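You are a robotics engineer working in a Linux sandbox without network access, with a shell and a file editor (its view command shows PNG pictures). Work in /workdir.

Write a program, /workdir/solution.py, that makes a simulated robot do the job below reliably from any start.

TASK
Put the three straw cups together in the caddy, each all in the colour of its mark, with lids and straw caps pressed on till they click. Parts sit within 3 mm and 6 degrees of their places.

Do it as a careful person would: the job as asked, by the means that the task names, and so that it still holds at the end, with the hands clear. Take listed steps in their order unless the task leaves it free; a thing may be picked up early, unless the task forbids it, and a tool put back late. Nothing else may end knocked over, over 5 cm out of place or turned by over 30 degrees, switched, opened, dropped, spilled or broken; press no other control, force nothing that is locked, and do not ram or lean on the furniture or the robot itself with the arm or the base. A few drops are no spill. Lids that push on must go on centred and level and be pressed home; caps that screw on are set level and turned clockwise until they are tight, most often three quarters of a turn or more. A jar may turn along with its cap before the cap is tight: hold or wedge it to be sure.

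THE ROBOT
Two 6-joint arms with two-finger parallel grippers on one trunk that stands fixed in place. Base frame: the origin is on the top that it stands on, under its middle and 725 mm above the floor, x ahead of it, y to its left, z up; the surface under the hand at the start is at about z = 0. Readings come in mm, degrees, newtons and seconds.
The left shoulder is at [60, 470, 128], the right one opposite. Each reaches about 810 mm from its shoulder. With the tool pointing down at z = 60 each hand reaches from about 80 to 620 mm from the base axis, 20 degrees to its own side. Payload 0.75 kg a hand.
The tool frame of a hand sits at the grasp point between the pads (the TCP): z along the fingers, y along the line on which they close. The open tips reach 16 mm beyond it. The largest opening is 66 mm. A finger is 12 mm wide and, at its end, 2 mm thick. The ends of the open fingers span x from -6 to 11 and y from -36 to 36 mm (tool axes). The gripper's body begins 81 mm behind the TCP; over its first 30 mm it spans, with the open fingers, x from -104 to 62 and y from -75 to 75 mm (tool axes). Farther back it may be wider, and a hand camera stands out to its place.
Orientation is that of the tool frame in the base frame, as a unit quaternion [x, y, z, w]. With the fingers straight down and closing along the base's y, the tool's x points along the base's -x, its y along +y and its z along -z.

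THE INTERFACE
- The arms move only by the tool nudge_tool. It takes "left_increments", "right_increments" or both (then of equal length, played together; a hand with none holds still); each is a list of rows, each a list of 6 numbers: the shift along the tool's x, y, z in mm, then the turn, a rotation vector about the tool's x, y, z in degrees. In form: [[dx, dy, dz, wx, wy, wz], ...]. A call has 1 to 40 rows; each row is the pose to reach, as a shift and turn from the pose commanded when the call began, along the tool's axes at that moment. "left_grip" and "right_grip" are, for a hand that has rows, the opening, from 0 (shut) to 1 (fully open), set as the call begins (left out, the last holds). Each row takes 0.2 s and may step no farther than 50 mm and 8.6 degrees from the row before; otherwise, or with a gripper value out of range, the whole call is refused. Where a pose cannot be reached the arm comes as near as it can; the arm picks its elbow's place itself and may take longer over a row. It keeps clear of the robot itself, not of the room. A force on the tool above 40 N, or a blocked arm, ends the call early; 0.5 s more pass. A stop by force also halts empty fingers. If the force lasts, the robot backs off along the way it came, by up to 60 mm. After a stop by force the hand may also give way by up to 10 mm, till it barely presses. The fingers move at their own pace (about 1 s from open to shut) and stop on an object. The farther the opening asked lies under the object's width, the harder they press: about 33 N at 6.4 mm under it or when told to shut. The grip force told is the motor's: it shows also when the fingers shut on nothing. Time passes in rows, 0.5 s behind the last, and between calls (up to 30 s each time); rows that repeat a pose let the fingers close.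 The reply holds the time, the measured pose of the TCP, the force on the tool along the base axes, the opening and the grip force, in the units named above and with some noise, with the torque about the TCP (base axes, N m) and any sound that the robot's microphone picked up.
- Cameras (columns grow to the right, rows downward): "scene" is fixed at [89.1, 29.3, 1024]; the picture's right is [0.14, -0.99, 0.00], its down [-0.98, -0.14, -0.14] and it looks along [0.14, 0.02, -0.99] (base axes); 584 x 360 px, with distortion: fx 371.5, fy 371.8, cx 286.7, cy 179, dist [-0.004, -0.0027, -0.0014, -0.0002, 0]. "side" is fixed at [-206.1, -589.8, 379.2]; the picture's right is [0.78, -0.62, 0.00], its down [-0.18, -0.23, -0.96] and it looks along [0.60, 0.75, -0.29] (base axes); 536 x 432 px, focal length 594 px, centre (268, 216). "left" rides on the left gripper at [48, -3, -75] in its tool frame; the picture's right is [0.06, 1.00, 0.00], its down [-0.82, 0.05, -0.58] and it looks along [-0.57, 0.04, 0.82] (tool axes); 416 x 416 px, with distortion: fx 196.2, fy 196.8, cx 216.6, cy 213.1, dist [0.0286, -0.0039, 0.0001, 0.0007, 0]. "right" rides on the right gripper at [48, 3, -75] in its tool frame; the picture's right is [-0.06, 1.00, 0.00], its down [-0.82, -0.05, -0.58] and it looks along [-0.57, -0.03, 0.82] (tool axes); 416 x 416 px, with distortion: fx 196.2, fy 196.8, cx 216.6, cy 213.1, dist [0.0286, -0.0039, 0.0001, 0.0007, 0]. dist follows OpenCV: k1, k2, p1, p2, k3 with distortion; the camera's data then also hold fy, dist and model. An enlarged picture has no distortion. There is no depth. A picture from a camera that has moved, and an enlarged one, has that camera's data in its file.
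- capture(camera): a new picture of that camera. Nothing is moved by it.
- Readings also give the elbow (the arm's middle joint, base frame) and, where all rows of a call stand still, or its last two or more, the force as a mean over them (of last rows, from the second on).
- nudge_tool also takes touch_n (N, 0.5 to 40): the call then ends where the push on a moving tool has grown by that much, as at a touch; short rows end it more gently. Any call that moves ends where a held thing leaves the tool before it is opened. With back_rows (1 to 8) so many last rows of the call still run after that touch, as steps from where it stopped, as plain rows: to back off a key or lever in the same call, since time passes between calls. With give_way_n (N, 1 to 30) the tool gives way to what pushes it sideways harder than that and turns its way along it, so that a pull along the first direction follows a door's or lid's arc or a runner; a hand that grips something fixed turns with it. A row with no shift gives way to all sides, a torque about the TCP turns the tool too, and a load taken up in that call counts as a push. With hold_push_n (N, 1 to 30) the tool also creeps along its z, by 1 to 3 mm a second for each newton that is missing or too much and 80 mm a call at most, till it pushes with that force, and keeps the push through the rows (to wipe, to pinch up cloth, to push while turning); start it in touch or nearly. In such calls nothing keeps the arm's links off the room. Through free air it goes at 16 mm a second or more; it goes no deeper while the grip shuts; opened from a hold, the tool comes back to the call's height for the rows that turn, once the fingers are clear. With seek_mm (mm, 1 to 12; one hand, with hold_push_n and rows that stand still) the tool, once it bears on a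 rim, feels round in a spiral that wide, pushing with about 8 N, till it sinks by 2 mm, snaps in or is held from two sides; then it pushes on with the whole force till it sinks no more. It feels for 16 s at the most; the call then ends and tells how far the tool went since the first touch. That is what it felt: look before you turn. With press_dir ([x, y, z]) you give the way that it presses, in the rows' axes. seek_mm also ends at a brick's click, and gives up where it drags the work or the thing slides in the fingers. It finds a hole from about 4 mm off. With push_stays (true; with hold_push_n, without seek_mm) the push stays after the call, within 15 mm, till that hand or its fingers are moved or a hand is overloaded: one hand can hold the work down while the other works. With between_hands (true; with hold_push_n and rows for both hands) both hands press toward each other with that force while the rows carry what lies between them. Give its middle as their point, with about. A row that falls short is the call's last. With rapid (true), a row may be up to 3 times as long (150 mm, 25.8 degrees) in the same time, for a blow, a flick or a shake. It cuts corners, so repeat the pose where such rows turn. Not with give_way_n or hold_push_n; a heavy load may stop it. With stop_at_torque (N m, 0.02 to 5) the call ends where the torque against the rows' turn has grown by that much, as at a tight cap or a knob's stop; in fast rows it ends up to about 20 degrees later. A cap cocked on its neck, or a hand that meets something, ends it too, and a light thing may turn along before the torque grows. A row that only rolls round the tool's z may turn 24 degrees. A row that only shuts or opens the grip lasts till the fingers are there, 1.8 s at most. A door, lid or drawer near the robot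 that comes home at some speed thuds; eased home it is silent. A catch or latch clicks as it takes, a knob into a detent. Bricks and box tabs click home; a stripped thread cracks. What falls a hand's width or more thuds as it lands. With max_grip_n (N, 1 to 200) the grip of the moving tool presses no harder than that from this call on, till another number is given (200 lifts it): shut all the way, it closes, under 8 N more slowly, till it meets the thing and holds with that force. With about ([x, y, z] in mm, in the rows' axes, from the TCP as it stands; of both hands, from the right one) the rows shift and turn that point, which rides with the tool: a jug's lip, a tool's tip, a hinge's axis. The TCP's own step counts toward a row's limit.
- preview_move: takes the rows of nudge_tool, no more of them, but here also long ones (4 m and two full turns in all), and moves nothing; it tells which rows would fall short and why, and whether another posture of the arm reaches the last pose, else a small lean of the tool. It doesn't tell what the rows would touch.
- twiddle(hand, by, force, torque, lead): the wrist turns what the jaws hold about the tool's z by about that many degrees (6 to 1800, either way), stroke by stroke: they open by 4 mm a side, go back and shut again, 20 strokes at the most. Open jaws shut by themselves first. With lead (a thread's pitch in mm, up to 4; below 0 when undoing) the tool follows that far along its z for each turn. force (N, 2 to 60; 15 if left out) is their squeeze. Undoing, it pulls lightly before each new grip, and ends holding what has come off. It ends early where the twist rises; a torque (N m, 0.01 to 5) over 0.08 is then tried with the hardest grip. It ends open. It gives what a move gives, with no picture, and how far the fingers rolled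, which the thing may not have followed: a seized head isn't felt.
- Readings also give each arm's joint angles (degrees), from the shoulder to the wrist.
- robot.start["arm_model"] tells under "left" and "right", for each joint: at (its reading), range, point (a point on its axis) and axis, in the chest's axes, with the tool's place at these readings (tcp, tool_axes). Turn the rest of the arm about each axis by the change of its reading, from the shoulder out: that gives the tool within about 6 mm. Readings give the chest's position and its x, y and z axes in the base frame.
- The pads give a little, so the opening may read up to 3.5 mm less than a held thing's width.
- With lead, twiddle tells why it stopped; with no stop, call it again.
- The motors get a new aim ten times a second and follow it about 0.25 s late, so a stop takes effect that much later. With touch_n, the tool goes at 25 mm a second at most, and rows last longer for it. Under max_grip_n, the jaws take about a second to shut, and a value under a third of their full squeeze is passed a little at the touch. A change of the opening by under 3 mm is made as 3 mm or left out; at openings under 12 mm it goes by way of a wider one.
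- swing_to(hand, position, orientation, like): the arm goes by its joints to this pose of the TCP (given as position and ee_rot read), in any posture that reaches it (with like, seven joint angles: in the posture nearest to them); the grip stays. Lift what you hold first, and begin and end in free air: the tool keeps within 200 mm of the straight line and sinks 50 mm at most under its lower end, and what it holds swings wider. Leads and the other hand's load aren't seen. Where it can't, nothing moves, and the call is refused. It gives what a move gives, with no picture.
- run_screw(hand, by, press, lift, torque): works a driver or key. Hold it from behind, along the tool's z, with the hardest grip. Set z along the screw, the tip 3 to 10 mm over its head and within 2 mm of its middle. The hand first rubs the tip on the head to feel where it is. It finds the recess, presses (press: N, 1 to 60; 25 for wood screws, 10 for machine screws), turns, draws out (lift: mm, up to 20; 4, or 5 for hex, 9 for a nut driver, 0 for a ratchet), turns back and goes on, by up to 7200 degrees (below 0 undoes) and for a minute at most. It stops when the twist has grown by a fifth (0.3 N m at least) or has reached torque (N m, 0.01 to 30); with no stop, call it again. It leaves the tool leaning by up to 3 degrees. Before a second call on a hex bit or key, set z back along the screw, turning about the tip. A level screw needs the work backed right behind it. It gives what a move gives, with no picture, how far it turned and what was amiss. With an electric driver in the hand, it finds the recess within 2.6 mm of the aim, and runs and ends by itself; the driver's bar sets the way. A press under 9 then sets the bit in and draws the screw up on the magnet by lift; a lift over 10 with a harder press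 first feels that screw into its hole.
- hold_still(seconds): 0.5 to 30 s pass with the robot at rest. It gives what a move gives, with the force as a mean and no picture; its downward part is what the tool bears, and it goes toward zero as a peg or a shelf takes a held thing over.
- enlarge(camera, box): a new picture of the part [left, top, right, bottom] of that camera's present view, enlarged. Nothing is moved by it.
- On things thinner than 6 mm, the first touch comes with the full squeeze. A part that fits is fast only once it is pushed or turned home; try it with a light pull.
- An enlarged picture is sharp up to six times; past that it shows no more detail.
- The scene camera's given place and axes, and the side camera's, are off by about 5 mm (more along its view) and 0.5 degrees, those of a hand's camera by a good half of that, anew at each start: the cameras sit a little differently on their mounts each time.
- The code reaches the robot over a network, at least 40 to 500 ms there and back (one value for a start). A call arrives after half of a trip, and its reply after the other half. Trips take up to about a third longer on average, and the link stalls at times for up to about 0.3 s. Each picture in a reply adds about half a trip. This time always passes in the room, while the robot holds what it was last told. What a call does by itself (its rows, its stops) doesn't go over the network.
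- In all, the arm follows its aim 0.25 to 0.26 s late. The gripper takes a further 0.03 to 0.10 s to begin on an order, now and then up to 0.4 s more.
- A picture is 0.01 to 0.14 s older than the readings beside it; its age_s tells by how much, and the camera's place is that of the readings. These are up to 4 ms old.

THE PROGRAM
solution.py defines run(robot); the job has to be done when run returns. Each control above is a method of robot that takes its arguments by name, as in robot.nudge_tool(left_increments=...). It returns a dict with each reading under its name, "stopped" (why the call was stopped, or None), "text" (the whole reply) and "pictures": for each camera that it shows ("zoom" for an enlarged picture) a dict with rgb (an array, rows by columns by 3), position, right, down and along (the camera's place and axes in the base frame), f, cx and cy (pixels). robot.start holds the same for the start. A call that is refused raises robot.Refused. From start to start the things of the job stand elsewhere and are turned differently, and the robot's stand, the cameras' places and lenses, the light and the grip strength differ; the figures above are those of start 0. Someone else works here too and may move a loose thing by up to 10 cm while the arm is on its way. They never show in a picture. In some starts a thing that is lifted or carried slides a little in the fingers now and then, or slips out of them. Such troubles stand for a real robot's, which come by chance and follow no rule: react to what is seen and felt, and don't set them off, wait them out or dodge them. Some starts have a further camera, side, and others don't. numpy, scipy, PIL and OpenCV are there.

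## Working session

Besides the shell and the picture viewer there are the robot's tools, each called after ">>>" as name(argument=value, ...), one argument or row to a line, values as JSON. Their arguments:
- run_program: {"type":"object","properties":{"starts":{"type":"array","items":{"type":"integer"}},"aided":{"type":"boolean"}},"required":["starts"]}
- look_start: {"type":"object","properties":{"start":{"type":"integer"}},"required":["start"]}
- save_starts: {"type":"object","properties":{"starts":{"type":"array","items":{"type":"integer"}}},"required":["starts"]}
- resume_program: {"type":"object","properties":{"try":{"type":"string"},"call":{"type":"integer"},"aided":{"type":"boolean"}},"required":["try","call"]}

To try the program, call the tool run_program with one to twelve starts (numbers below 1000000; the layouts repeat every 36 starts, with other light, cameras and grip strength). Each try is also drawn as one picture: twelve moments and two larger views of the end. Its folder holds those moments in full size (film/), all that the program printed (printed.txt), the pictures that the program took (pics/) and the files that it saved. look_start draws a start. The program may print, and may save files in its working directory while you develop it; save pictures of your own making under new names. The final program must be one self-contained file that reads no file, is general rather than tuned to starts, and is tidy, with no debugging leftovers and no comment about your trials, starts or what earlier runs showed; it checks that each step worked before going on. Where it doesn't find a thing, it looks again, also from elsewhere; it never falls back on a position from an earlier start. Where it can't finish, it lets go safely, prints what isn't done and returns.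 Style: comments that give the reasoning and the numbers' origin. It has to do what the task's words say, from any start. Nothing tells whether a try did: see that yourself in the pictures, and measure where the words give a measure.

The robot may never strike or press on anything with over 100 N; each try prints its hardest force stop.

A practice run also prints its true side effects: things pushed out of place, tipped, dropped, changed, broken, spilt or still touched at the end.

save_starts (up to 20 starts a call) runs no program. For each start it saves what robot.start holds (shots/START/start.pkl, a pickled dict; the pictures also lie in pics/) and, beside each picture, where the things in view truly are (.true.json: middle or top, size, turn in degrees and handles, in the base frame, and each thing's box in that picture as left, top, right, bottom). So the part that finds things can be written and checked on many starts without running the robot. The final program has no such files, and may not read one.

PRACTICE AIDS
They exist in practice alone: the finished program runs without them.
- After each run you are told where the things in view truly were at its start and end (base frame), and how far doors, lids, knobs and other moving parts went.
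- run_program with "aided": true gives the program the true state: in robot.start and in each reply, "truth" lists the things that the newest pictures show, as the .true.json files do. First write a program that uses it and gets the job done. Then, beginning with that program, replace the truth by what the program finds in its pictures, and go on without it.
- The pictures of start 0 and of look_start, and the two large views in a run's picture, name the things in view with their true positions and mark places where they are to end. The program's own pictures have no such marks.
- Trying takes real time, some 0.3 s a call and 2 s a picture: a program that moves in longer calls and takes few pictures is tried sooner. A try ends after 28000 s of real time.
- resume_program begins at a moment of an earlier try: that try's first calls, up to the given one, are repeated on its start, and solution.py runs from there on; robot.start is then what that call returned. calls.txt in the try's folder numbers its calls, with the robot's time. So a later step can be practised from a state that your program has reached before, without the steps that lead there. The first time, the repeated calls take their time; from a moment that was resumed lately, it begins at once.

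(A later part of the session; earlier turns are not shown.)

View /workdir/runs/028_start878/film.png

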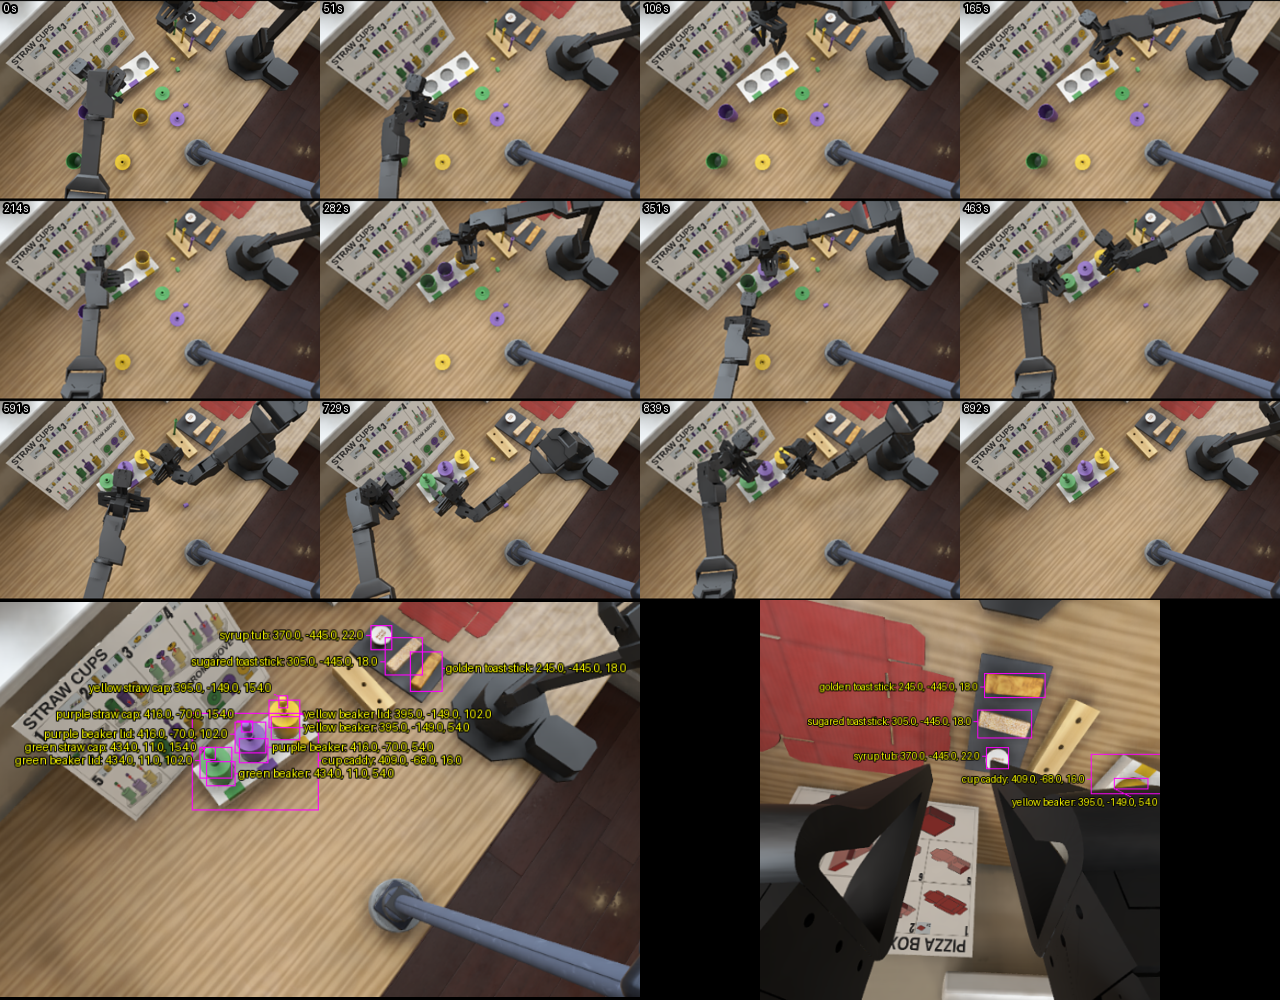

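>>> run_program(
  starts=[1098,1135,1172,1212,1249,1287],
)

```text
start 1098: the program ran to its end; ended at 674 s after 475 calls; force stops 0; side effects: none; picture: runs/029_start1098/film.png
truly, at the start (base frame, mm): cup caddy middle [366.0, -3.0, 16.0], turned -82.0 degrees; green beaker middle [394.0, 284.0, 44.0], turned 33.0 degrees; green straw middle [450.0, -315.0, 75.0], turned -10.0 degrees; purple beaker middle [171.0, 98.0, 44.0], turned -39.0 degrees; purple straw middle [352.0, -297.0, 75.0], turned -10.0 degrees; yellow beaker middle [152.0, 209.0, 44.0], turned -76.0 degrees; yellow straw middle [401.0, -306.0, 75.0], turned -10.0 degrees; green beaker lid middle [241.0, -41.0, 11.0], turned -113.0 degrees; green straw cap middle [273.0, -252.0, 9.0], turned 34.0 degrees; purple beaker lid middle [140.0, -149.0, 11.0], turned 34.0 degrees; purple straw cap middle [441.0, -195.0, 9.0], turned -66.0 degrees; yellow beaker lid middle [125.0, -22.0, 11.0], turned -117.0 degrees; yellow straw cap middle [232.0, -109.0, 9.0], turned 65.0 degrees; straw cup leaflet middle [587.0, -30.0, 133.0], turned -84.0 degrees; straw holder middle [401.0, -306.0, 16.0], turned -10.0 degrees; syrup tub middle [370.0, -445.0, 22.0], turned -90.0 degrees
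truly, at the end (base frame, mm): cup caddy middle [366.0, -3.0, 16.0], turned -82.0 degrees; green beaker middle [361.0, 79.0, 54.0], turned 33.0 degrees; green straw middle [361.0, 78.0, 84.0], turned -44.0 degrees; purple beaker middle [372.0, -3.0, 54.0], turned -28.0 degrees; purple straw middle [372.0, -3.0, 84.0], turned 35.0 degrees; yellow beaker middle [383.0, -84.0, 54.0], turned -77.0 degrees; yellow straw middle [383.0, -84.0, 84.0], turned -1.0 degrees; green beaker lid middle [361.0, 79.0, 102.0], turned -112.0 degrees; green straw cap middle [361.0, 79.0, 154.0], turned -169.0 degrees; purple beaker lid middle [372.0, -3.0, 102.0], turned 48.0 degrees; purple straw cap middle [372.0, -3.0, 154.0], turned -158.0 degrees; yellow beaker lid middle [383.0, -84.0, 102.0], turned 134.0 degrees; yellow straw cap middle [383.0, -84.0, 154.0], turned 178.0 degrees; sugared toast stick middle [305.0, -445.0, 18.0], turned -95.0 degrees; golden toast stick middle [245.0, -445.0, 18.0], turned -86.0 degrees; syrup tub middle [370.0, -445.0, 22.0], turned -90.0 degrees
Trouble: the purple cap lies the other way round
All three cups are together in the caddy.

start 1135: the program ran to its end; ended at 827 s after 519 calls; force stops 0; side effects: none; picture: runs/029_start1135/film.png
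truly, at the start (base frame, mm): cup caddy middle [315.0, 69.0, 16.0], turned -90.0 degrees; green beaker middle [441.0, 203.0, 44.0], turned -94.0 degrees; green straw middle [358.0, -175.0, 75.0], turned -2.0 degrees; purple beaker middle [93.0, 205.0, 44.0], turned 37.0 degrees; purple straw middle [258.0, -171.0, 75.0], turned -2.0 degrees; yellow beaker middle [490.0, 424.0, 44.0], turned 167.0 degrees; yellow straw middle [308.0, -173.0, 75.0], turned -2.0 degrees; green beaker lid middle [149.0, 64.0, 11.0], turned -103.0 degrees; green straw cap middle [306.0, 253.0, 9.0], turned -158.0 degrees; purple beaker lid middle [130.0, -117.0, 11.0], turned 105.0 degrees; purple straw cap middle [552.0, -203.0, 9.0], turned -61.0 degrees; yellow beaker lid middle [230.0, 247.0, 11.0], turned -100.0 degrees; yellow straw cap middle [378.0, -92.0, 9.0], turned -158.0 degrees; straw holder middle [308.0, -173.0, 16.0], turned -2.0 degrees; sugared toast stick middle [305.0, -295.0, 18.0], turned -95.0 degrees; syrup tub middle [370.0, -295.0, 22.0], turned -90.0 degrees
truly, at the end (base frame, mm): cup caddy middle [315.0, 69.0, 16.0], turned -90.0 degrees; green beaker middle [321.0, 152.0, 54.0], turned -95.0 degrees; green straw middle [321.0, 152.0, 84.0], turned 47.0 degrees; purple beaker middle [322.0, 69.0, 54.0], turned 97.0 degrees; purple straw middle [321.0, 69.0, 84.0], turned 7.0 degrees; yellow beaker middle [322.0, -13.0, 54.0], turned 83.0 degrees; yellow straw middle [322.0, -14.0, 84.0], turned -2.0 degrees; green beaker lid middle [321.0, 152.0, 102.0], turned -104.0 degrees; green straw cap middle [321.0, 152.0, 154.0], turned 159.0 degrees; purple beaker lid middle [322.0, 69.0, 102.0], turned -172.0 degrees; purple straw cap middle [321.0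, 69.0, 154.0], turned 179.0 degrees; yellow beaker lid middle [322.0, -13.0, 102.0], turned -111.0 degrees; yellow straw cap middle [322.0, -14.0, 154.0], turned -147.0 degrees; red pizza box front wall middle [320.0, -476.0, 2.0], turned to -0.0 degrees (shut 90.0, open 0.0); red pizza box middle [320.0, -583.0, 2.0], turned -180.0 degrees; red pizza box right front ear middle [218.0, -476.0, 2.0], turned to -0.0 degrees (shut 90.0, open 0.0)
truly, parts that move: red pizza box front wall turns from 90 (shut) to 0 (open) degrees: -0 at the start, -0 to -0 on the way, -0 at the end; red pizza box wall top turns from 90 (shut) to 0 (open) degrees: -0 at the start, -0 to -0 on the way, -0 at the end; red pizza box right front ear turns from 90 (shut) to 0 (open) degrees: -0 at the start, -0 to -0 on the way, -0 at the end
Trouble: the purple cap lies the other way round
All three cups are together in the caddy.

start 1172: the program ran to its end; ended at 700 s after 477 calls; force stops 0; side effects: none; picture: runs/029_start1172/film.png
truly, at the start (base frame, mm): cup caddy middle [410.0, 133.0, 16.0], turned 95.0 degrees; green beaker middle [137.0, 301.0, 44.0], turned 99.0 degrees; green straw middle [381.0, -70.0, 75.0], turned 19.0 degrees; purple beaker middle [449.0, 374.0, 44.0], turned -71.0 degrees; purple straw middle [287.0, -102.0, 75.0], turned 19.0 degrees; yellow beaker middle [299.0, 362.0, 44.0], turned -116.0 degrees; yellow straw middle [334.0, -86.0, 75.0], turned 19.0 degrees; green beaker lid middle [232.0, 99.0, 11.0], turned -100.0 degrees; green straw cap middle [449.0, -114.0, 9.0], turned -144.0 degrees; purple beaker lid middle [148.0, -79.0, 11.0], turned -64.0 degrees; purple straw cap middle [304.0, 93.0, 9.0],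 turned 38.0 degrees; yellow beaker lid middle [265.0, 203.0, 11.0], turned 130.0 degrees; yellow straw cap middle [223.0, -24.0, 9.0], turned 117.0 degrees; straw holder middle [334.0, -86.0, 16.0], turned 19.0 degrees; straw cup leaflet middle [611.0, 112.0, 133.0], turned -91.0 degrees; sugared toast stick middle [305.0, -295.0, 18.0], turned -95.0 degrees
truly, at the end (base frame, mm): cup caddy middle [410.0, 133.0, 16.0], turned 95.0 degrees; green beaker middle [411.0, 51.0, 54.0], turned 87.0 degrees; green straw middle [411.0, 51.0, 84.0], turned 54.0 degrees; purple beaker middle [403.0, 132.0, 54.0], turned -159.0 degrees; purple straw middle [404.0, 133.0, 84.0], turned 29.0 degrees; yellow beaker middle [396.0, 214.0, 54.0], turned -116.0 degrees; yellow straw middle [396.0, 214.0, 84.0], turned 26.0 degrees; green beaker lid middle [411.0, 51.0, 102.0], turned -99.0 degrees; green straw cap middle [411.0, 51.0, 154.0], turned -169.0 degrees; purple beaker lid middle [403.0, 132.0, 102.0], turned 56.0 degrees; purple straw cap middle [404.0, 133.0, 154.0], turned -149.0 degrees; yellow beaker lid middle [396.0, 214.0, 102.0], turned 130.0 degrees; yellow straw cap middle [395.0, 215.0, 154.0], turned -145.0 degrees; red pizza box front wall middle [320.0, -476.0, 2.0], turned to -0.0 degrees (shut 90.0, open 0.0); red pizza box middle [320.0, -583.0, 2.0], turned -180.0 degrees; red pizza box wall top middle [320.0, -447.0, 2.0], turned to -0.0 degrees (shut 90.0, open 0.0)
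truly, parts that move: red pizza box inner wall turns from 90 (shut) to 0 (open) degrees: 0 at the start, 0 to 0 on the way, 0 at the end; red pizza box left front ear turns from 90 (shut) to 0 (open) degrees: -0 at the start, -0 to -0 on the way, -0 at the end; red pizza box front wall turns from 90 (shut) to 0 (open) degrees: -0 at the start, -0 to -0 on the way, -0 at the end; red pizza box right front ear turns from 90 (shut) to 0 (open) degrees: -0 at the start, -0 to -0 on the way, -0 at the end; red pizza box wall top turns from 90 (shut) to 0 (open) degrees: -0 at the start, -0 to -0 on the way, -0 at the end
Trouble: the purple beaker is not where it was
All three cups are together in the caddy.

start 1212: the program ran to its end; ended at 782 s after 467 calls; force stops 0; side effects: none; picture: runs/029_start1212/film.png
truly, at the start (base frame, mm): cup caddy middle [352.0, 70.0, 16.0], turned -89.0 degrees; green beaker middle [346.0, 277.0, 44.0], turned -158.0 degrees; green straw middle [328.0, -180.0, 75.0], turned 31.0 degrees; purple beaker middle [341.0, 388.0, 44.0], turned 109.0 degrees; purple straw middle [243.0, -232.0, 75.0], turned 31.0 degrees; yellow beaker middle [224.0, 163.0, 44.0], turned -104.0 degrees; yellow straw middle [285.0, -206.0, 75.0], turned 31.0 degrees; green beaker lid middle [131.0, 160.0, 11.0], turned 163.0 degrees; green straw cap middle [202.0, 54.0, 9.0], turned -60.0 degrees; purple beaker lid middle [120.0, 24.0, 11.0], turned -60.0 degrees; purple straw cap middle [345.0, -97.0, 9.0], turned 102.0 degrees; yellow beaker lid middle [453.0, 162.0, 11.0], turned -97.0 degrees; yellow straw cap middle [415.0, -104.0, 9.0], turned -141.0 degrees; straw holder middle [285.0, -206.0, 16.0], turned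 31.0 degrees; syrup tub middle [370.0, -345.0, 22.0], turned -90.0 degrees; sugared toast stick middle [305.0, -345.0, 18.0], turned -95.0 degrees
truly, at the end (base frame, mm): cup caddy middle [352.0, 70.0, 16.0], turned -89.0 degrees; green beaker middle [356.0, 151.0, 54.0], turned -156.0 degrees; green straw middle [355.0, 151.0, 84.0], turned 70.0 degrees; purple beaker middle [358.0, 71.0, 54.0], turned 164.0 degrees; purple straw middle [358.0, 70.0, 84.0], turned 27.0 degrees; yellow beaker middle [360.0, -12.0, 54.0], turned 171.0 degrees; yellow straw middle [360.0, -12.0, 84.0], turned 29.0 degrees; green beaker lid middle [356.0, 151.0, 102.0], turned 165.0 degrees; green straw cap middle [355.0, 151.0, 154.0], turned -180.0 degrees; purple beaker lid middle [358.0, 71.0, 102.0], turned 43.0 degrees; purple straw cap middle [358.0, 70.0, 154.0], turned -154.0 degrees; yellow beaker lid middle [360.0, -12.0, 102.0], turned -55.0 degrees; yellow straw cap middle [360.0, -12.0, 154.0], turned -167.0 degrees; red pizza box front wall middle [320.0, -526.0, 2.0], turned to -0.0 degrees (shut 90.0, open 0.0); red pizza box wall top middle [320.0, -497.0, 2.0], turned to -0.0 degrees (shut 90.0, open 0.0); red pizza box inner wall middle [320.0, -469.0, 2.0], turned to 0.0 degrees (shut 90.0, open 0.0)
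truly, parts that move: red pizza box front wall turns from 90 (shut) to 0 (open) degrees: -0 at the start, -0 to -0 on the way, -0 at the end; red pizza box wall top turns from 90 (shut) to 0 (open) degrees: -0 at the start, -0 to -0 on the way, -0 at the end; red pizza box inner wall turns from 90 (shut) to 0 (open) degrees: 0 at the start, 0 to 0 on the way, 0 at the end; red pizza box right front ear turns from 90 (shut) to 0 (open) degrees: -0 at the start, -0 to -0 on the way, -0 at the end
All three cups are together in the caddy.

start 1249: the program ran to its end; ended at 703 s after 473 calls; force stops 0; side effects: none; picture: runs/029_start1249/film.png
truly, at the start (base frame, mm): cup caddy middle [357.0, -4.0, 16.0], turned -90.0 degrees; green beaker middle [220.0, 314.0, 44.0], turned -123.0 degrees; green straw middle [343.0, -249.0, 75.0], turned -21.0 degrees; purple beaker middle [433.0, 225.0, 44.0], turned 121.0 degrees; purple straw middle [250.0, -213.0, 75.0], turned -21.0 degrees; yellow beaker middle [331.0, 255.0, 44.0], turned 157.0 degrees; yellow straw middle [297.0, -231.0, 75.0], turned -21.0 degrees; green beaker lid middle [467.0, 25.0, 11.0], turned 176.0 degrees; green straw cap middle [433.0, -251.0, 9.0], turned 10.0 degrees; purple beaker lid middle [245.0, -43.0, 11.0], turned -4.0 degrees; purple straw cap middle [250.0, -132.0, 9.0], turned 70.0 degrees; yellow beaker lid middle [156.0, 82.0, 11.0], turned -73.0 degrees; yellow straw cap middle [468.0, -61.0, 9.0], turned 144.0 degrees; straw holder middle [297.0, -231.0, 16.0], turned -21.0 degrees; syrup tub middle [370.0, -395.0, 22.0], turned -90.0 degrees; sugared toast stick middle [305.0, -395.0, 18.0], turned -95.0 degrees
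truly, at the end (base frame, mm): cup caddy middle [357.0, -4.0, 16.0], turned -90.0 degrees; green beaker middle [363.0, 79.0, 54.0], turned 109.0 degrees; green straw middle [363.0, 79.0, 84.0], turned -9.0 degrees; purple beaker middle [363.0, -3.0, 54.0], turned 121.0 degrees; purple straw middle [362.0, -3.0, 84.0], turned 4.0 degrees; yellow beaker middle [362.0, -86.0, 54.0], turned 50.0 degrees; yellow straw middle [361.0, -86.0, 84.0], turned 15.0 degrees; green beaker lid middle [363.0, 79.0, 102.0], turned -75.0 degrees; green straw cap middle [363.0, 79.0, 154.0], turned -177.0 degrees; purple beaker lid middle [363.0, -3.0, 102.0], turned -88.0 degrees; purple straw cap middle [362.0, -3.0, 154.0], turned 179.0 degrees; yellow beaker lid middle [362.0, -86.0, 102.0], turned -108.0 degrees; yellow straw cap middle [362.0, -86.0, 154.0], turned 164.0 degrees; red pizza box inner wall middle [320.0, -519.0, 2.0], turned to 0.0 degrees (shut 90.0, open 0.0); red pizza box wall top middle [320.0, -547.0, 2.0], turned to -0.0 degrees (shut 90.0, open 0.0); red pizza box front wall middle [320.0, -576.0, 2.0], turned to -0.0 degrees (shut 90.0, open 0.0)
truly, parts that move: red pizza box inner wall turns from 90 (shut) to 0 (open) degrees: 0 at the start, 0 to 0 on the way, 0 at the end; red pizza box wall top turns from 90 (shut) to 0 (open) degrees: -0 at the start, -0 to -0 on the way, -0 at the end; red pizza box front wall turns from 90 (shut) to 0 (open) degrees: -0 at the start, -0 to -0 on the way, -0 at the end
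Trouble: the green beaker is not where it was
All three cups are together in the caddy.

start 1287: the program ran to its end; ended at 996 s after 478 calls; force stops 0; side effects: none; picture: runs/029_start1287/film.png
truly, at the start (base frame, mm): cup caddy middle [359.0, 113.0, 16.0], turned -99.0 degrees; green beaker middle [149.0, 210.0, 44.0], turned -42.0 degrees; green straw middle [394.0, -123.0, 75.0], turned 2.0 degrees; purple beaker middle [348.0, 316.0, 44.0], turned -6.0 degrees; purple straw middle [294.0, -126.0, 75.0], turned 2.0 degrees; yellow beaker middle [170.0, 346.0, 44.0], turned -79.0 degrees; yellow straw middle [344.0, -124.0, 75.0], turned 2.0 degrees; green beaker lid middle [228.0, 103.0, 11.0], turned -168.0 degrees; green straw cap middle [330.0, -207.0, 9.0], turned -154.0 degrees; purple beaker lid middle [86.0, 113.0, 11.0], turned 178.0 degrees; purple straw cap middle [471.0, 2.0, 9.0], turned -56.0 degrees; yellow beaker lid middle [377.0, 465.0, 11.0], turned -46.0 degrees; yellow straw cap middle [237.0, 8.0, 9.0], turned 37.0 degrees; straw holder middle [344.0, -124.0, 16.0], turned 2.0 degrees; straw cup leaflet middle [604.0, 57.0, 133.0], turned -90.0 degrees; sugared toast stick middle [305.0, -295.0, 18.0], turned -95.0 degrees
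truly, at the end (base frame, mm): cup caddy middle [359.0, 113.0, 16.0], turned -99.0 degrees; green beaker middle [377.0, 193.0, 54.0], turned -41.0 degrees; green straw middle [377.0, 193.0, 84.0], turned -106.0 degrees; purple beaker middle [364.0, 113.0, 54.0], turned 54.0 degrees; purple straw middle [363.0, 113.0, 84.0], turned 10.0 degrees; yellow beaker middle [351.0, 32.0, 54.0], turned -113.0 degrees; yellow straw middle [351.0, 33.0, 84.0], turned 4.0 degrees; green beaker lid middle [377.0, 193.0, 102.0], turned -107.0 degrees; green straw cap middle [377.0, 193.0, 154.0], turned 148.0 degrees; purple beaker lid middle [364.0, 113.0, 102.0], turned -2.0 degrees; purple straw cap middle [364.0, 113.0, 154.0], turned -157.0 degrees; yellow beaker lid middle [351.0, 32.0, 102.0], turned -105.0 degrees; yellow straw cap middle [351.0, 32.0, 154.0], turned -159.0 degrees; red pizza box front wall middle [320.0, -476.0, 2.0], turned to -0.0 degrees (shut 90.0, open 0.0); red pizza box middle [320.0, -583.0, 2.0], turned -180.0 degrees; red pizza box wall top middle [320.0, -447.0, 2.0], turned to -0.0 degrees (shut 90.0, open 0.0)
truly, parts that move: red pizza box front wall turns from 90 (shut) to 0 (open) degrees: -0 at the start, -0 to -0 on the way, -0 at the end; red pizza box wall top turns from 90 (shut) to 0 (open) degrees: -0 at the start, -0 to -0 on the way, -0 at the end
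All three cups are together in the caddy.
```

>>> run_program(
  starts=[1324,1361,1399,1437,1474,1511],
)

```text
start 1324: the program ran to its end; ended at 771 s after 473 calls; force stops 0; side effects: none; picture: runs/030_start1324/film.png
truly, at the start (base frame, mm): cup caddy middle [349.0, 38.0, 16.0], turned -86.0 degrees; green beaker middle [326.0, 325.0, 44.0], turned -59.0 degrees; green straw middle [324.0, -164.0, 75.0], turned 32.0 degrees; purple beaker middle [311.0, 220.0, 44.0], turned 172.0 degrees; purple straw middle [239.0, -216.0, 75.0], turned 32.0 degrees; yellow beaker middle [165.0, 268.0, 44.0], turned 61.0 degrees; yellow straw middle [281.0, -190.0, 75.0], turned 32.0 degrees; green beaker lid middle [109.0, 12.0, 11.0], turned -40.0 degrees; green straw cap middle [462.0, 29.0, 9.0], turned -79.0 degrees; purple beaker lid middle [139.0, -173.0, 11.0], turned -56.0 degrees; purple straw cap middle [196.0, 38.0, 9.0], turned 141.0 degrees; yellow beaker lid middle [197.0, 116.0, 11.0], turned 77.0 degrees; yellow straw cap middle [463.0, -79.0, 9.0], turned 77.0 degrees; straw holder middle [281.0, -190.0, 16.0], turned 32.0 degrees; syrup tub middle [370.0, -395.0, 22.0], turned -90.0 degrees; sugared toast stick middle [305.0, -395.0, 18.0], turned -95.0 degrees
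truly, at the end (base frame, mm): cup caddy middle [349.0, 38.0, 16.0], turned -86.0 degrees; green beaker middle [349.0, 121.0, 54.0], turned -107.0 degrees; green straw middle [349.0, 121.0, 84.0], turned 74.0 degrees; purple beaker middle [355.0, 38.0, 54.0], turned -151.0 degrees; purple straw middle [355.0, 37.0, 84.0], turned 18.0 degrees; yellow beaker middle [361.0, -42.0, 54.0], turned 1.0 degrees; yellow straw middle [360.0, -42.0, 84.0], turned 31.0 degrees; green beaker lid middle [349.0, 121.0, 102.0], turned 142.0 degrees; green straw cap middle [349.0, 121.0, 154.0], turned 144.0 degrees; purple beaker lid middle [355.0, 38.0, 102.0], turned 3.0 degrees; purple straw cap middle [355.0, 38.0, 154.0], turned -177.0 degrees; yellow beaker lid middle [361.0, -42.0, 102.0], turned 4.0 degrees; yellow straw cap middle [360.0, -42.0, 154.0], turned 148.0 degrees; red pizza box inner wall middle [320.0, -519.0, 2.0], turned to 0.0 degrees (shut 90.0, open 0.0); red pizza box wall top middle [320.0, -547.0, 2.0], turned to -0.0 degrees (shut 90.0, open 0.0); red pizza box front wall middle [320.0, -576.0, 2.0], turned to -0.0 degrees (shut 90.0, open 0.0)
truly, parts that move: red pizza box inner wall turns from 90 (shut) to 0 (open) degrees: 0 at the start, 0 to 0 on the way, 0 at the end; red pizza box wall top turns from 90 (shut) to 0 (open) degrees: -0 at the start, -0 to -0 on the way, -0 at the end; red pizza box front wall turns from 90 (shut) to 0 (open) degrees: -0 at the start, -0 to -0 on the way, -0 at the end
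Trouble: not where it was: yellow beaker
All three cups are together in the caddy.

start 1361: the program ran to its end; ended at 760 s after 480 calls; force stops 0; side effects: none; picture: runs/030_start1361/film.png
truly, at the start (base frame, mm): cup caddy middle [327.0, -18.0, 16.0], turned -96.0 degrees; green beaker middle [439.0, 87.0, 44.0], turned -93.0 degrees; green straw middle [296.0, -276.0, 75.0], turned -16.0 degrees; purple beaker middle [408.0, 305.0, 44.0], turned 93.0 degrees; purple straw middle [200.0, -249.0, 75.0], turned -16.0 degrees; yellow beaker middle [334.0, 180.0, 44.0], turned -171.0 degrees; yellow straw middle [248.0, -263.0, 75.0], turned -16.0 degrees; green beaker lid middle [215.0, 43.0, 11.0], turned -88.0 degrees; green straw cap middle [462.0, -70.0, 9.0], turned -7.0 degrees; purple beaker lid middle [139.0, -94.0, 11.0], turned 67.0 degrees; purple straw cap middle [280.0, -178.0, 9.0], turned 49.0 degrees; yellow beaker lid middle [120.0, 52.0, 11.0], turned 146.0 degrees; yellow straw cap middle [232.0, -64.0, 9.0], turned 168.0 degrees; straw holder middle [248.0, -263.0, 16.0], turned -16.0 degrees; straw cup leaflet middle [606.0, -2.0, 133.0], turned -91.0 degrees; syrup tub middle [370.0, -395.0, 22.0], turned -90.0 degrees
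truly, at the end (base frame, mm): cup caddy middle [327.0, -18.0, 16.0], turned -96.0 degrees; green beaker middle [343.0, 64.0, 54.0], turned -96.0 degrees; green straw middle [343.0, 64.0, 84.0], turned -91.0 degrees; purple beaker middle [333.0, -18.0, 54.0], turned -4.0 degrees; purple straw middle [334.0, -17.0, 84.0], turned -16.0 degrees; yellow beaker middle [324.0, -100.0, 54.0], turned 94.0 degrees; yellow straw middle [324.0, -100.0, 84.0], turned 12.0 degrees; green beaker lid middle [343.0, 64.0, 102.0], turned -88.0 degrees; green straw cap middle [343.0, 64.0, 154.0], turned -166.0 degrees; purple beaker lid middle [333.0, -18.0, 102.0], turned 68.0 degrees; purple straw cap middle [333.0, -18.0, 154.0], turned 147.0 degrees; yellow beaker lid middle [324.0, -100.0, 102.0], turned -7.0 degrees; yellow straw cap middle [324.0, -100.0, 154.0], turned -154.0 degrees; red pizza box inner wall middle [320.0, -519.0, 2.0], turned to 0.0 degrees (shut 90.0, open 0.0); red pizza box wall top middle [320.0, -547.0, 2.0], turned to -0.0 degrees (shut 90.0, open 0.0); red pizza box front wall middle [320.0, -576.0, 2.0], turned to -0.0 degrees (shut 90.0, open 0.0)
truly, parts that move: red pizza box inner wall turns from 90 (shut) to 0 (open) degrees: 0 at the start, 0 to 0 on the way, 0 at the end; red pizza box front wall turns from 90 (shut) to 0 (open) degrees: -0 at the start, -0 to -0 on the way, -0 at the end; red pizza box wall top turns from 90 (shut) to 0 (open) degrees: -0 at the start, -0 to -0 on the way, -0 at the end
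All three cups are together in the caddy.

start 1399: the program ran to its end; ended at 692 s after 466 calls; force stops 0; side effects: none; picture: runs/030_start1399/film.png
truly, at the start (base frame, mm): cup caddy middle [354.0, -100.0, 16.0], turned -90.0 degrees; green beaker middle [259.0, 208.0, 44.0], turned 168.0 degrees; green straw middle [389.0, -335.0, 75.0], turned -7.0 degrees; purple beaker middle [213.0, 82.0, 44.0], turned 84.0 degrees; purple straw middle [290.0, -323.0, 75.0], turned -7.0 degrees; yellow beaker middle [448.0, -1.0, 44.0], turned 89.0 degrees; yellow straw middle [340.0, -329.0, 75.0], turned -7.0 degrees; green beaker lid middle [228.0, -111.0, 11.0], turned 68.0 degrees; green straw cap middle [252.0, -207.0, 9.0], turned 74.0 degrees; purple beaker lid middle [84.0, -143.0, 11.0], turned -115.0 degrees; purple straw cap middle [134.0, -64.0, 9.0], turned 4.0 degrees; yellow beaker lid middle [328.0, 100.0, 11.0], turned -83.0 degrees; yellow straw cap middle [132.0, -271.0, 9.0], turned 167.0 degrees; sugared toast stick middle [305.0, -495.0, 18.0], turned -95.0 degrees; syrup tub middle [370.0, -495.0, 22.0], turned -90.0 degrees; golden toast stick middle [245.0, -495.0, 18.0], turned -86.0 degrees
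truly, at the end (base frame, mm): cup caddy middle [354.0, -100.0, 16.0], turned -90.0 degrees; green beaker middle [360.0, -17.0, 54.0], turned 146.0 degrees; green straw middle [359.0, -18.0, 84.0], turned -72.0 degrees; purple beaker middle [360.0, -99.0, 54.0], turned 108.0 degrees; purple straw middle [359.0, -99.0, 84.0], turned 22.0 degrees; yellow beaker middle [360.0, -181.0, 54.0], turned 125.0 degrees; yellow straw middle [359.0, -181.0, 84.0], turned 9.0 degrees; green beaker lid middle [360.0, -17.0, 102.0], turned 69.0 degrees; green straw cap middle [360.0, -17.0, 154.0], turned -152.0 degrees; purple beaker lid middle [360.0, -99.0, 102.0], turned -127.0 degrees; purple straw cap middle [360.0, -99.0, 154.0], turned -172.0 degrees; yellow beaker lid middle [360.0, -181.0, 102.0], turned -153.0 degrees; yellow straw cap middle [359.0, -181.0, 154.0], turned 170.0 degrees; sugared toast stick middle [305.0, -495.0, 18.0], turned -95.0 degrees; golden toast stick middle [245.0, -495.0, 18.0], turned -86.0 degrees; syrup tub middle [370.0, -495.0, 22.0], turned -90.0 degrees
All three cups are together in the caddy.

start 1437: the program ran to its end; ended at 1101 s after 546 calls; force stops 0; side effects: none; picture: runs/030_start1437/film.png
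truly, at the start (base frame, mm): cup caddy middle [350.0, -86.0, 16.0], turned -94.0 degrees; green beaker middle [423.0, 329.0, 44.0], turned -78.0 degrees; green straw middle [302.0, -287.0, 75.0], turned 19.0 degrees; purple beaker middle [532.0, 217.0, 44.0], turned -31.0 degrees; purple straw middle [208.0, -320.0, 75.0], turned 19.0 degrees; yellow beaker middle [407.0, 89.0, 44.0], turned 85.0 degrees; yellow straw middle [255.0, -304.0, 75.0], turned 19.0 degrees; green beaker lid middle [151.0, 112.0, 11.0], turned 35.0 degrees; green straw cap middle [451.0, -13.0, 9.0], turned 165.0 degrees; purple beaker lid middle [184.0, -21.0, 11.0], turned -45.0 degrees; purple straw cap middle [427.0, -316.0, 9.0], turned -67.0 degrees; yellow beaker lid middle [200.0, -189.0, 11.0], turned 75.0 degrees; yellow straw cap middle [412.0, -256.0, 9.0], turned 66.0 degrees; straw holder middle [255.0, -304.0, 16.0], turned 19.0 degrees; straw cup leaflet middle [604.0, -88.0, 133.0], turned -90.0 degrees; sugared toast stick middle [305.0, -445.0, 18.0], turned -95.0 degrees
truly, at the end (base frame, mm): cup caddy middle [350.0, -86.0, 16.0], turned -94.0 degrees; green beaker middle [362.0, -5.0, 54.0], turned 174.0 degrees; green straw middle [362.0, -6.0, 84.0], turned -80.0 degrees; purple beaker middle [355.0, -87.0, 54.0], turned -122.0 degrees; purple straw middle [355.0, -86.0, 84.0], turned 31.0 degrees; yellow beaker middle [351.0, -169.0, 54.0], turned 166.0 degrees; yellow straw middle [351.0, -169.0, 84.0], turned 33.0 degrees; green beaker lid middle [362.0, -5.0, 102.0], turned -72.0 degrees; green straw cap middle [362.0, -5.0, 154.0], turned -103.0 degrees; purple beaker lid middle [355.0, -87.0, 102.0], turned -40.0 degrees; purple straw cap middle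 [356.0, -87.0, 154.0], turned 180.0 degrees; yellow beaker lid middle [351.0, -169.0, 102.0], turned 74.0 degrees; yellow straw cap middle [351.0, -169.0, 154.0], turned 103.0 degrees; sugared toast stick middle [305.0, -445.0, 18.0], turned -95.0 degrees; golden toast stick middle [245.0, -445.0, 18.0], turned -86.0 degrees; syrup tub middle [370.0, -445.0, 22.0], turned -90.0 degrees
Trouble: the yellow beaker is not where it was
All three cups are together in the caddy.

start 1474: the program ran to its end; ended at 804 s after 459 calls; force stops 0; side effects: none; picture: runs/030_start1474/film.png
truly, at the start (base frame, mm): cup caddy middle [322.0, -95.0, 16.0], turned -176.0 degrees; green beaker middle [330.0, 171.0, 44.0], turned -136.0 degrees; green straw middle [456.0, -293.0, 75.0], turned 22.0 degrees; purple beaker middle [372.0, 43.0, 44.0], turned -95.0 degrees; purple straw middle [364.0, -330.0, 75.0], turned 22.0 degrees; yellow beaker middle [108.0, 103.0, 44.0], turned 143.0 degrees; yellow straw middle [410.0, -312.0, 75.0], turned 22.0 degrees; green beaker lid middle [241.0, 102.0, 11.0], turned -3.0 degrees; green straw cap middle [296.0, -281.0, 9.0], turned -104.0 degrees; purple beaker lid middle [98.0, -29.0, 11.0], turned -24.0 degrees; purple straw cap middle [320.0, -233.0, 9.0], turned 148.0 degrees; yellow beaker lid middle [127.0, -132.0, 11.0], turned -149.0 degrees; yellow straw cap middle [250.0, -280.0, 9.0], turned 19.0 degrees; straw holder middle [410.0, -312.0, 16.0], turned 22.0 degrees; sugared toast stick middle [305.0, -445.0, 18.0], turned -95.0 degrees; syrup tub middle [370.0, -445.0, 22.0], turned -90.0 degrees
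truly, at the end (base frame, mm): cup caddy middle [322.0, -95.0, 16.0], turned -176.0 degrees; green beaker middle [404.0, -95.0, 54.0], turned -77.0 degrees; green straw middle [403.0, -94.0, 84.0], turned 55.0 degrees; purple beaker middle [323.0, -101.0, 54.0], turned 0.0 degrees; purple straw middle [323.0, -101.0, 84.0], turned 136.0 degrees; yellow beaker middle [241.0, -107.0, 54.0], turned 97.0 degrees; yellow straw middle [241.0, -107.0, 84.0], turned 16.0 degrees; green beaker lid middle [404.0, -95.0, 102.0], turned -74.0 degrees; green straw cap middle [403.0, -94.0, 154.0], turned -71.0 degrees; purple beaker lid middle [323.0, -101.0, 102.0], turned -157.0 degrees; purple straw cap middle [323.0, -100.0, 154.0], turned -68.0 degrees; yellow beaker lid middle [241.0, -107.0, 102.0], turned -148.0 degrees; yellow straw cap middle [241.0, -107.0, 154.0], turned 179.0 degrees; sugared toast stick middle [305.0, -445.0, 18.0], turned -95.0 degrees; syrup tub middle [370.0, -445.0, 22.0], turned -90.0 degrees; golden toast stick middle [245.0, -445.0, 18.0], turned -86.0 degrees
All three cups are together in the caddy.

start 1511: the program ran to its end; ended at 750 s after 471 calls; force stops 0; side effects: none; picture: runs/030_start1511/film.png
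truly, at the start (base frame, mm): cup caddy middle [400.0, -67.0, 16.0], turned -79.0 degrees; green beaker middle [335.0, 243.0, 44.0], turned 5.0 degrees; green straw middle [441.0, -271.0, 75.0], turned -10.0 degrees; purple beaker middle [425.0, 220.0, 44.0], turned -48.0 degrees; purple straw middle [342.0, -253.0, 75.0], turned -10.0 degrees; yellow beaker middle [137.0, 188.0, 44.0], turned -87.0 degrees; yellow straw middle [391.0, -262.0, 75.0], turned -10.0 degrees; green beaker lid middle [260.0, 89.0, 11.0], turned -38.0 degrees; green straw cap middle [225.0, -195.0, 9.0], turned -57.0 degrees; purple beaker lid middle [211.0, -89.0, 11.0], turned 65.0 degrees; purple straw cap middle [281.0, -14.0, 9.0], turned -163.0 degrees; yellow beaker lid middle [109.0, 47.0, 11.0], turned 69.0 degrees; yellow straw cap middle [72.0, -37.0, 9.0], turned 77.0 degrees; straw holder middle [391.0, -262.0, 16.0], turned -10.0 degrees; straw cup leaflet middle [604.0, -44.0, 133.0], turned -90.0 degrees; sugared toast stick middle [305.0, -395.0, 18.0], turned -95.0 degrees
truly, at the end (base frame, mm): cup caddy middle [400.0, -67.0, 16.0], turned -79.0 degrees; green beaker middle [390.0, 15.0, 54.0], turned 4.0 degrees; green straw middle [390.0, 16.0, 84.0], turned -12.0 degrees; purple beaker middle [407.0, -66.0, 54.0], turned -143.0 degrees; purple straw middle [407.0, -65.0, 84.0], turned 3.0 degrees; yellow beaker middle [422.0, -146.0, 54.0], turned 140.0 degrees; yellow straw middle [421.0, -146.0, 84.0], turned 0.0 degrees; green beaker lid middle [390.0, 15.0, 102.0], turned -37.0 degrees; green straw cap middle [390.0, 14.0, 154.0], turned 169.0 degrees; purple beaker lid middle [407.0, -66.0, 102.0], turned 138.0 degrees; purple straw cap middle [406.0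, -66.0, 154.0], turned -168.0 degrees; yellow beaker lid middle [422.0, -146.0, 102.0], turned -28.0 degrees; yellow straw cap middle [422.0, -146.0, 154.0], turned 112.0 degrees; red pizza box inner wall middle [320.0, -519.0, 2.0], turned to 0.0 degrees (shut 90.0, open 0.0); red pizza box wall top middle [320.0, -547.0, 2.0], turned to -0.0 degrees (shut 90.0, open 0.0); red pizza box front wall middle [320.0, -576.0, 2.0], turned to -0.0 degrees (shut 90.0, open 0.0)
truly, parts that move: red pizza box inner wall turns from 90 (shut) to 0 (open) degrees: 0 at the start, 0 to 0 on the way, 0 at the end; red pizza box wall top turns from 90 (shut) to 0 (open) degrees: -0 at the start, -0 to -0 on the way, -0 at the end; red pizza box front wall turns from 90 (shut) to 0 (open) degrees: -0 at the start, -0 to -0 on the way, -0 at the end
All three cups are together in the caddy.
```

```bash
cd /workdir && cmp solution.py runs/030_start1511/solution.py && cmp solution.py runs/025_start110/solution.py && echo same; grep -l Trouble runs/02[5-9]_*/printed.txt runs/030_*/printed.txt | wc -l; cat runs/02[5-9]_*/printed.txt runs/030_*/printed.txt | sed -E 's/(green|purple|yellow) //' | sort | uniq -c; grep -nE "DBG|GONE|open\(|pickle|truth|start [0-9]|trial[s ]|earlier" solution.py; python3 - <<'EOF'
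import cv2, glob, numpy as np
ims=[]
for r in sorted(glob.glob('runs/029_*')+glob.glob('runs/030_*')):
    im=cv2.imread(sorted(glob.glob(r+'/film/*.png'))[-1]); im=cv2.resize(im,(440,272),interpolation=cv2.INTER_AREA)
    cv2.putText(im,r.split('start')[1],(4,20),0,0.7,(255,0,0),2); ims.append(im)
cv2.imwrite('dev/ends2.png',np.vstack([np.hstack(ims[k:k+3]) for k in range(0,12,3)]))
EOF
```

```text
same
17
     36 All three cups are together in the caddy.
      1 Trouble: not where it was: beaker
      3 Trouble: not where it was: lid
      1 Trouble: the beaker does not sit in its place
      5 Trouble: the beaker is not where it was
      3 Trouble: the cap is not where it was
      5 Trouble: the cap lies the other way round
      6 Trouble: the lid is not where it was
1773:            earlier = [t for t in self.things.values() if t.kind in BASES.values()]
1774:            without = earlier + [part]
1775:            extra = [(t.shape, self.planned_seat(t.kind, t.colour)) for t in earlier
```

View /workdir/dev/ends2.png

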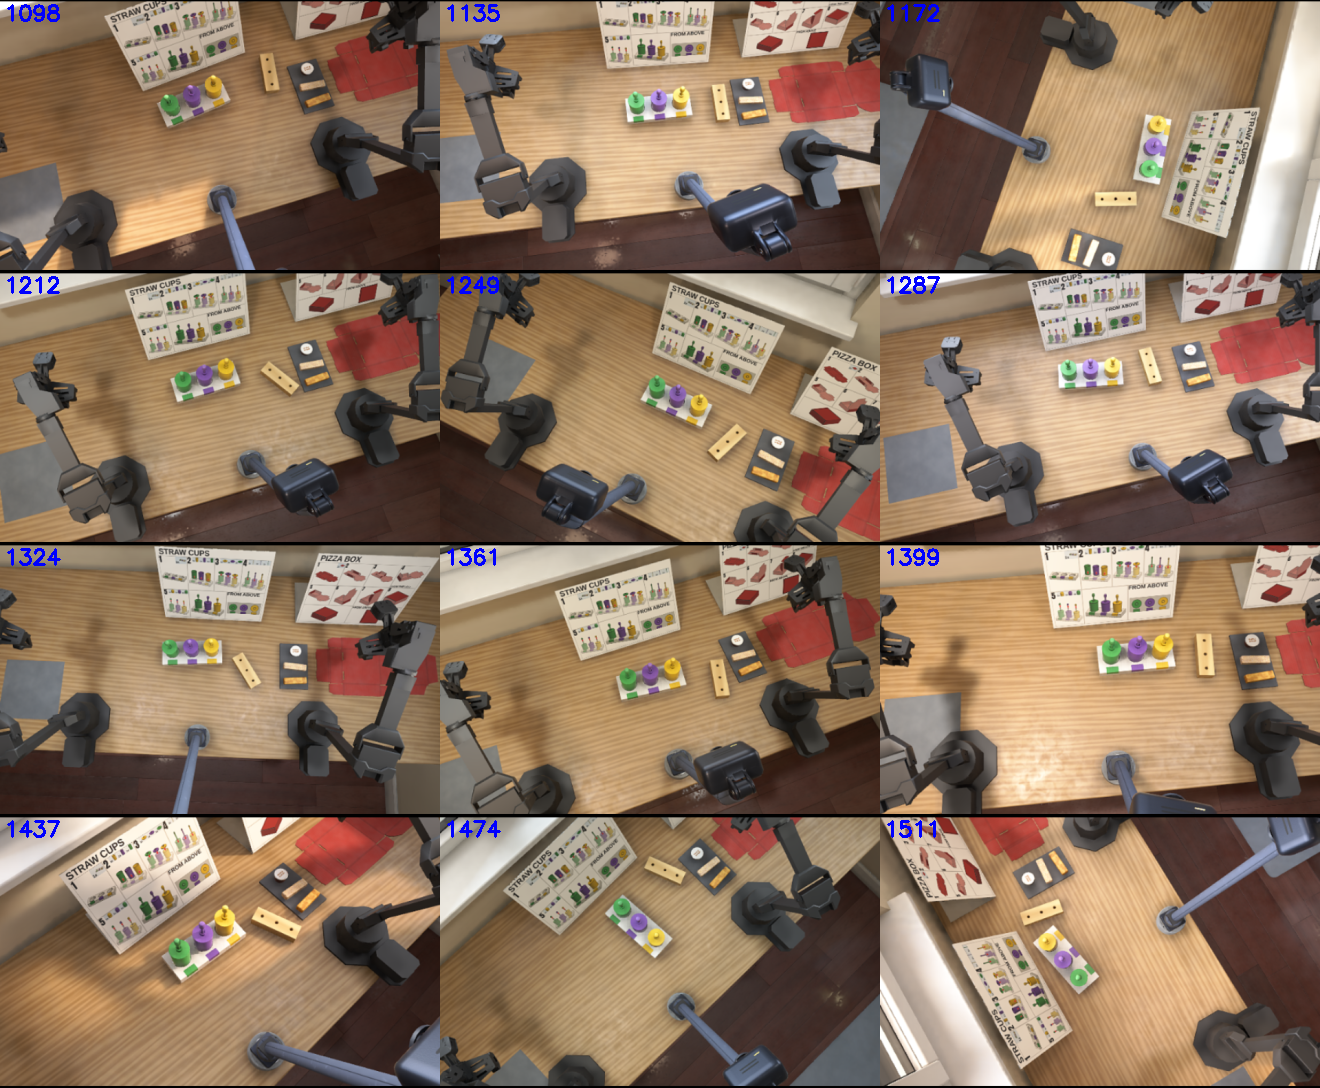

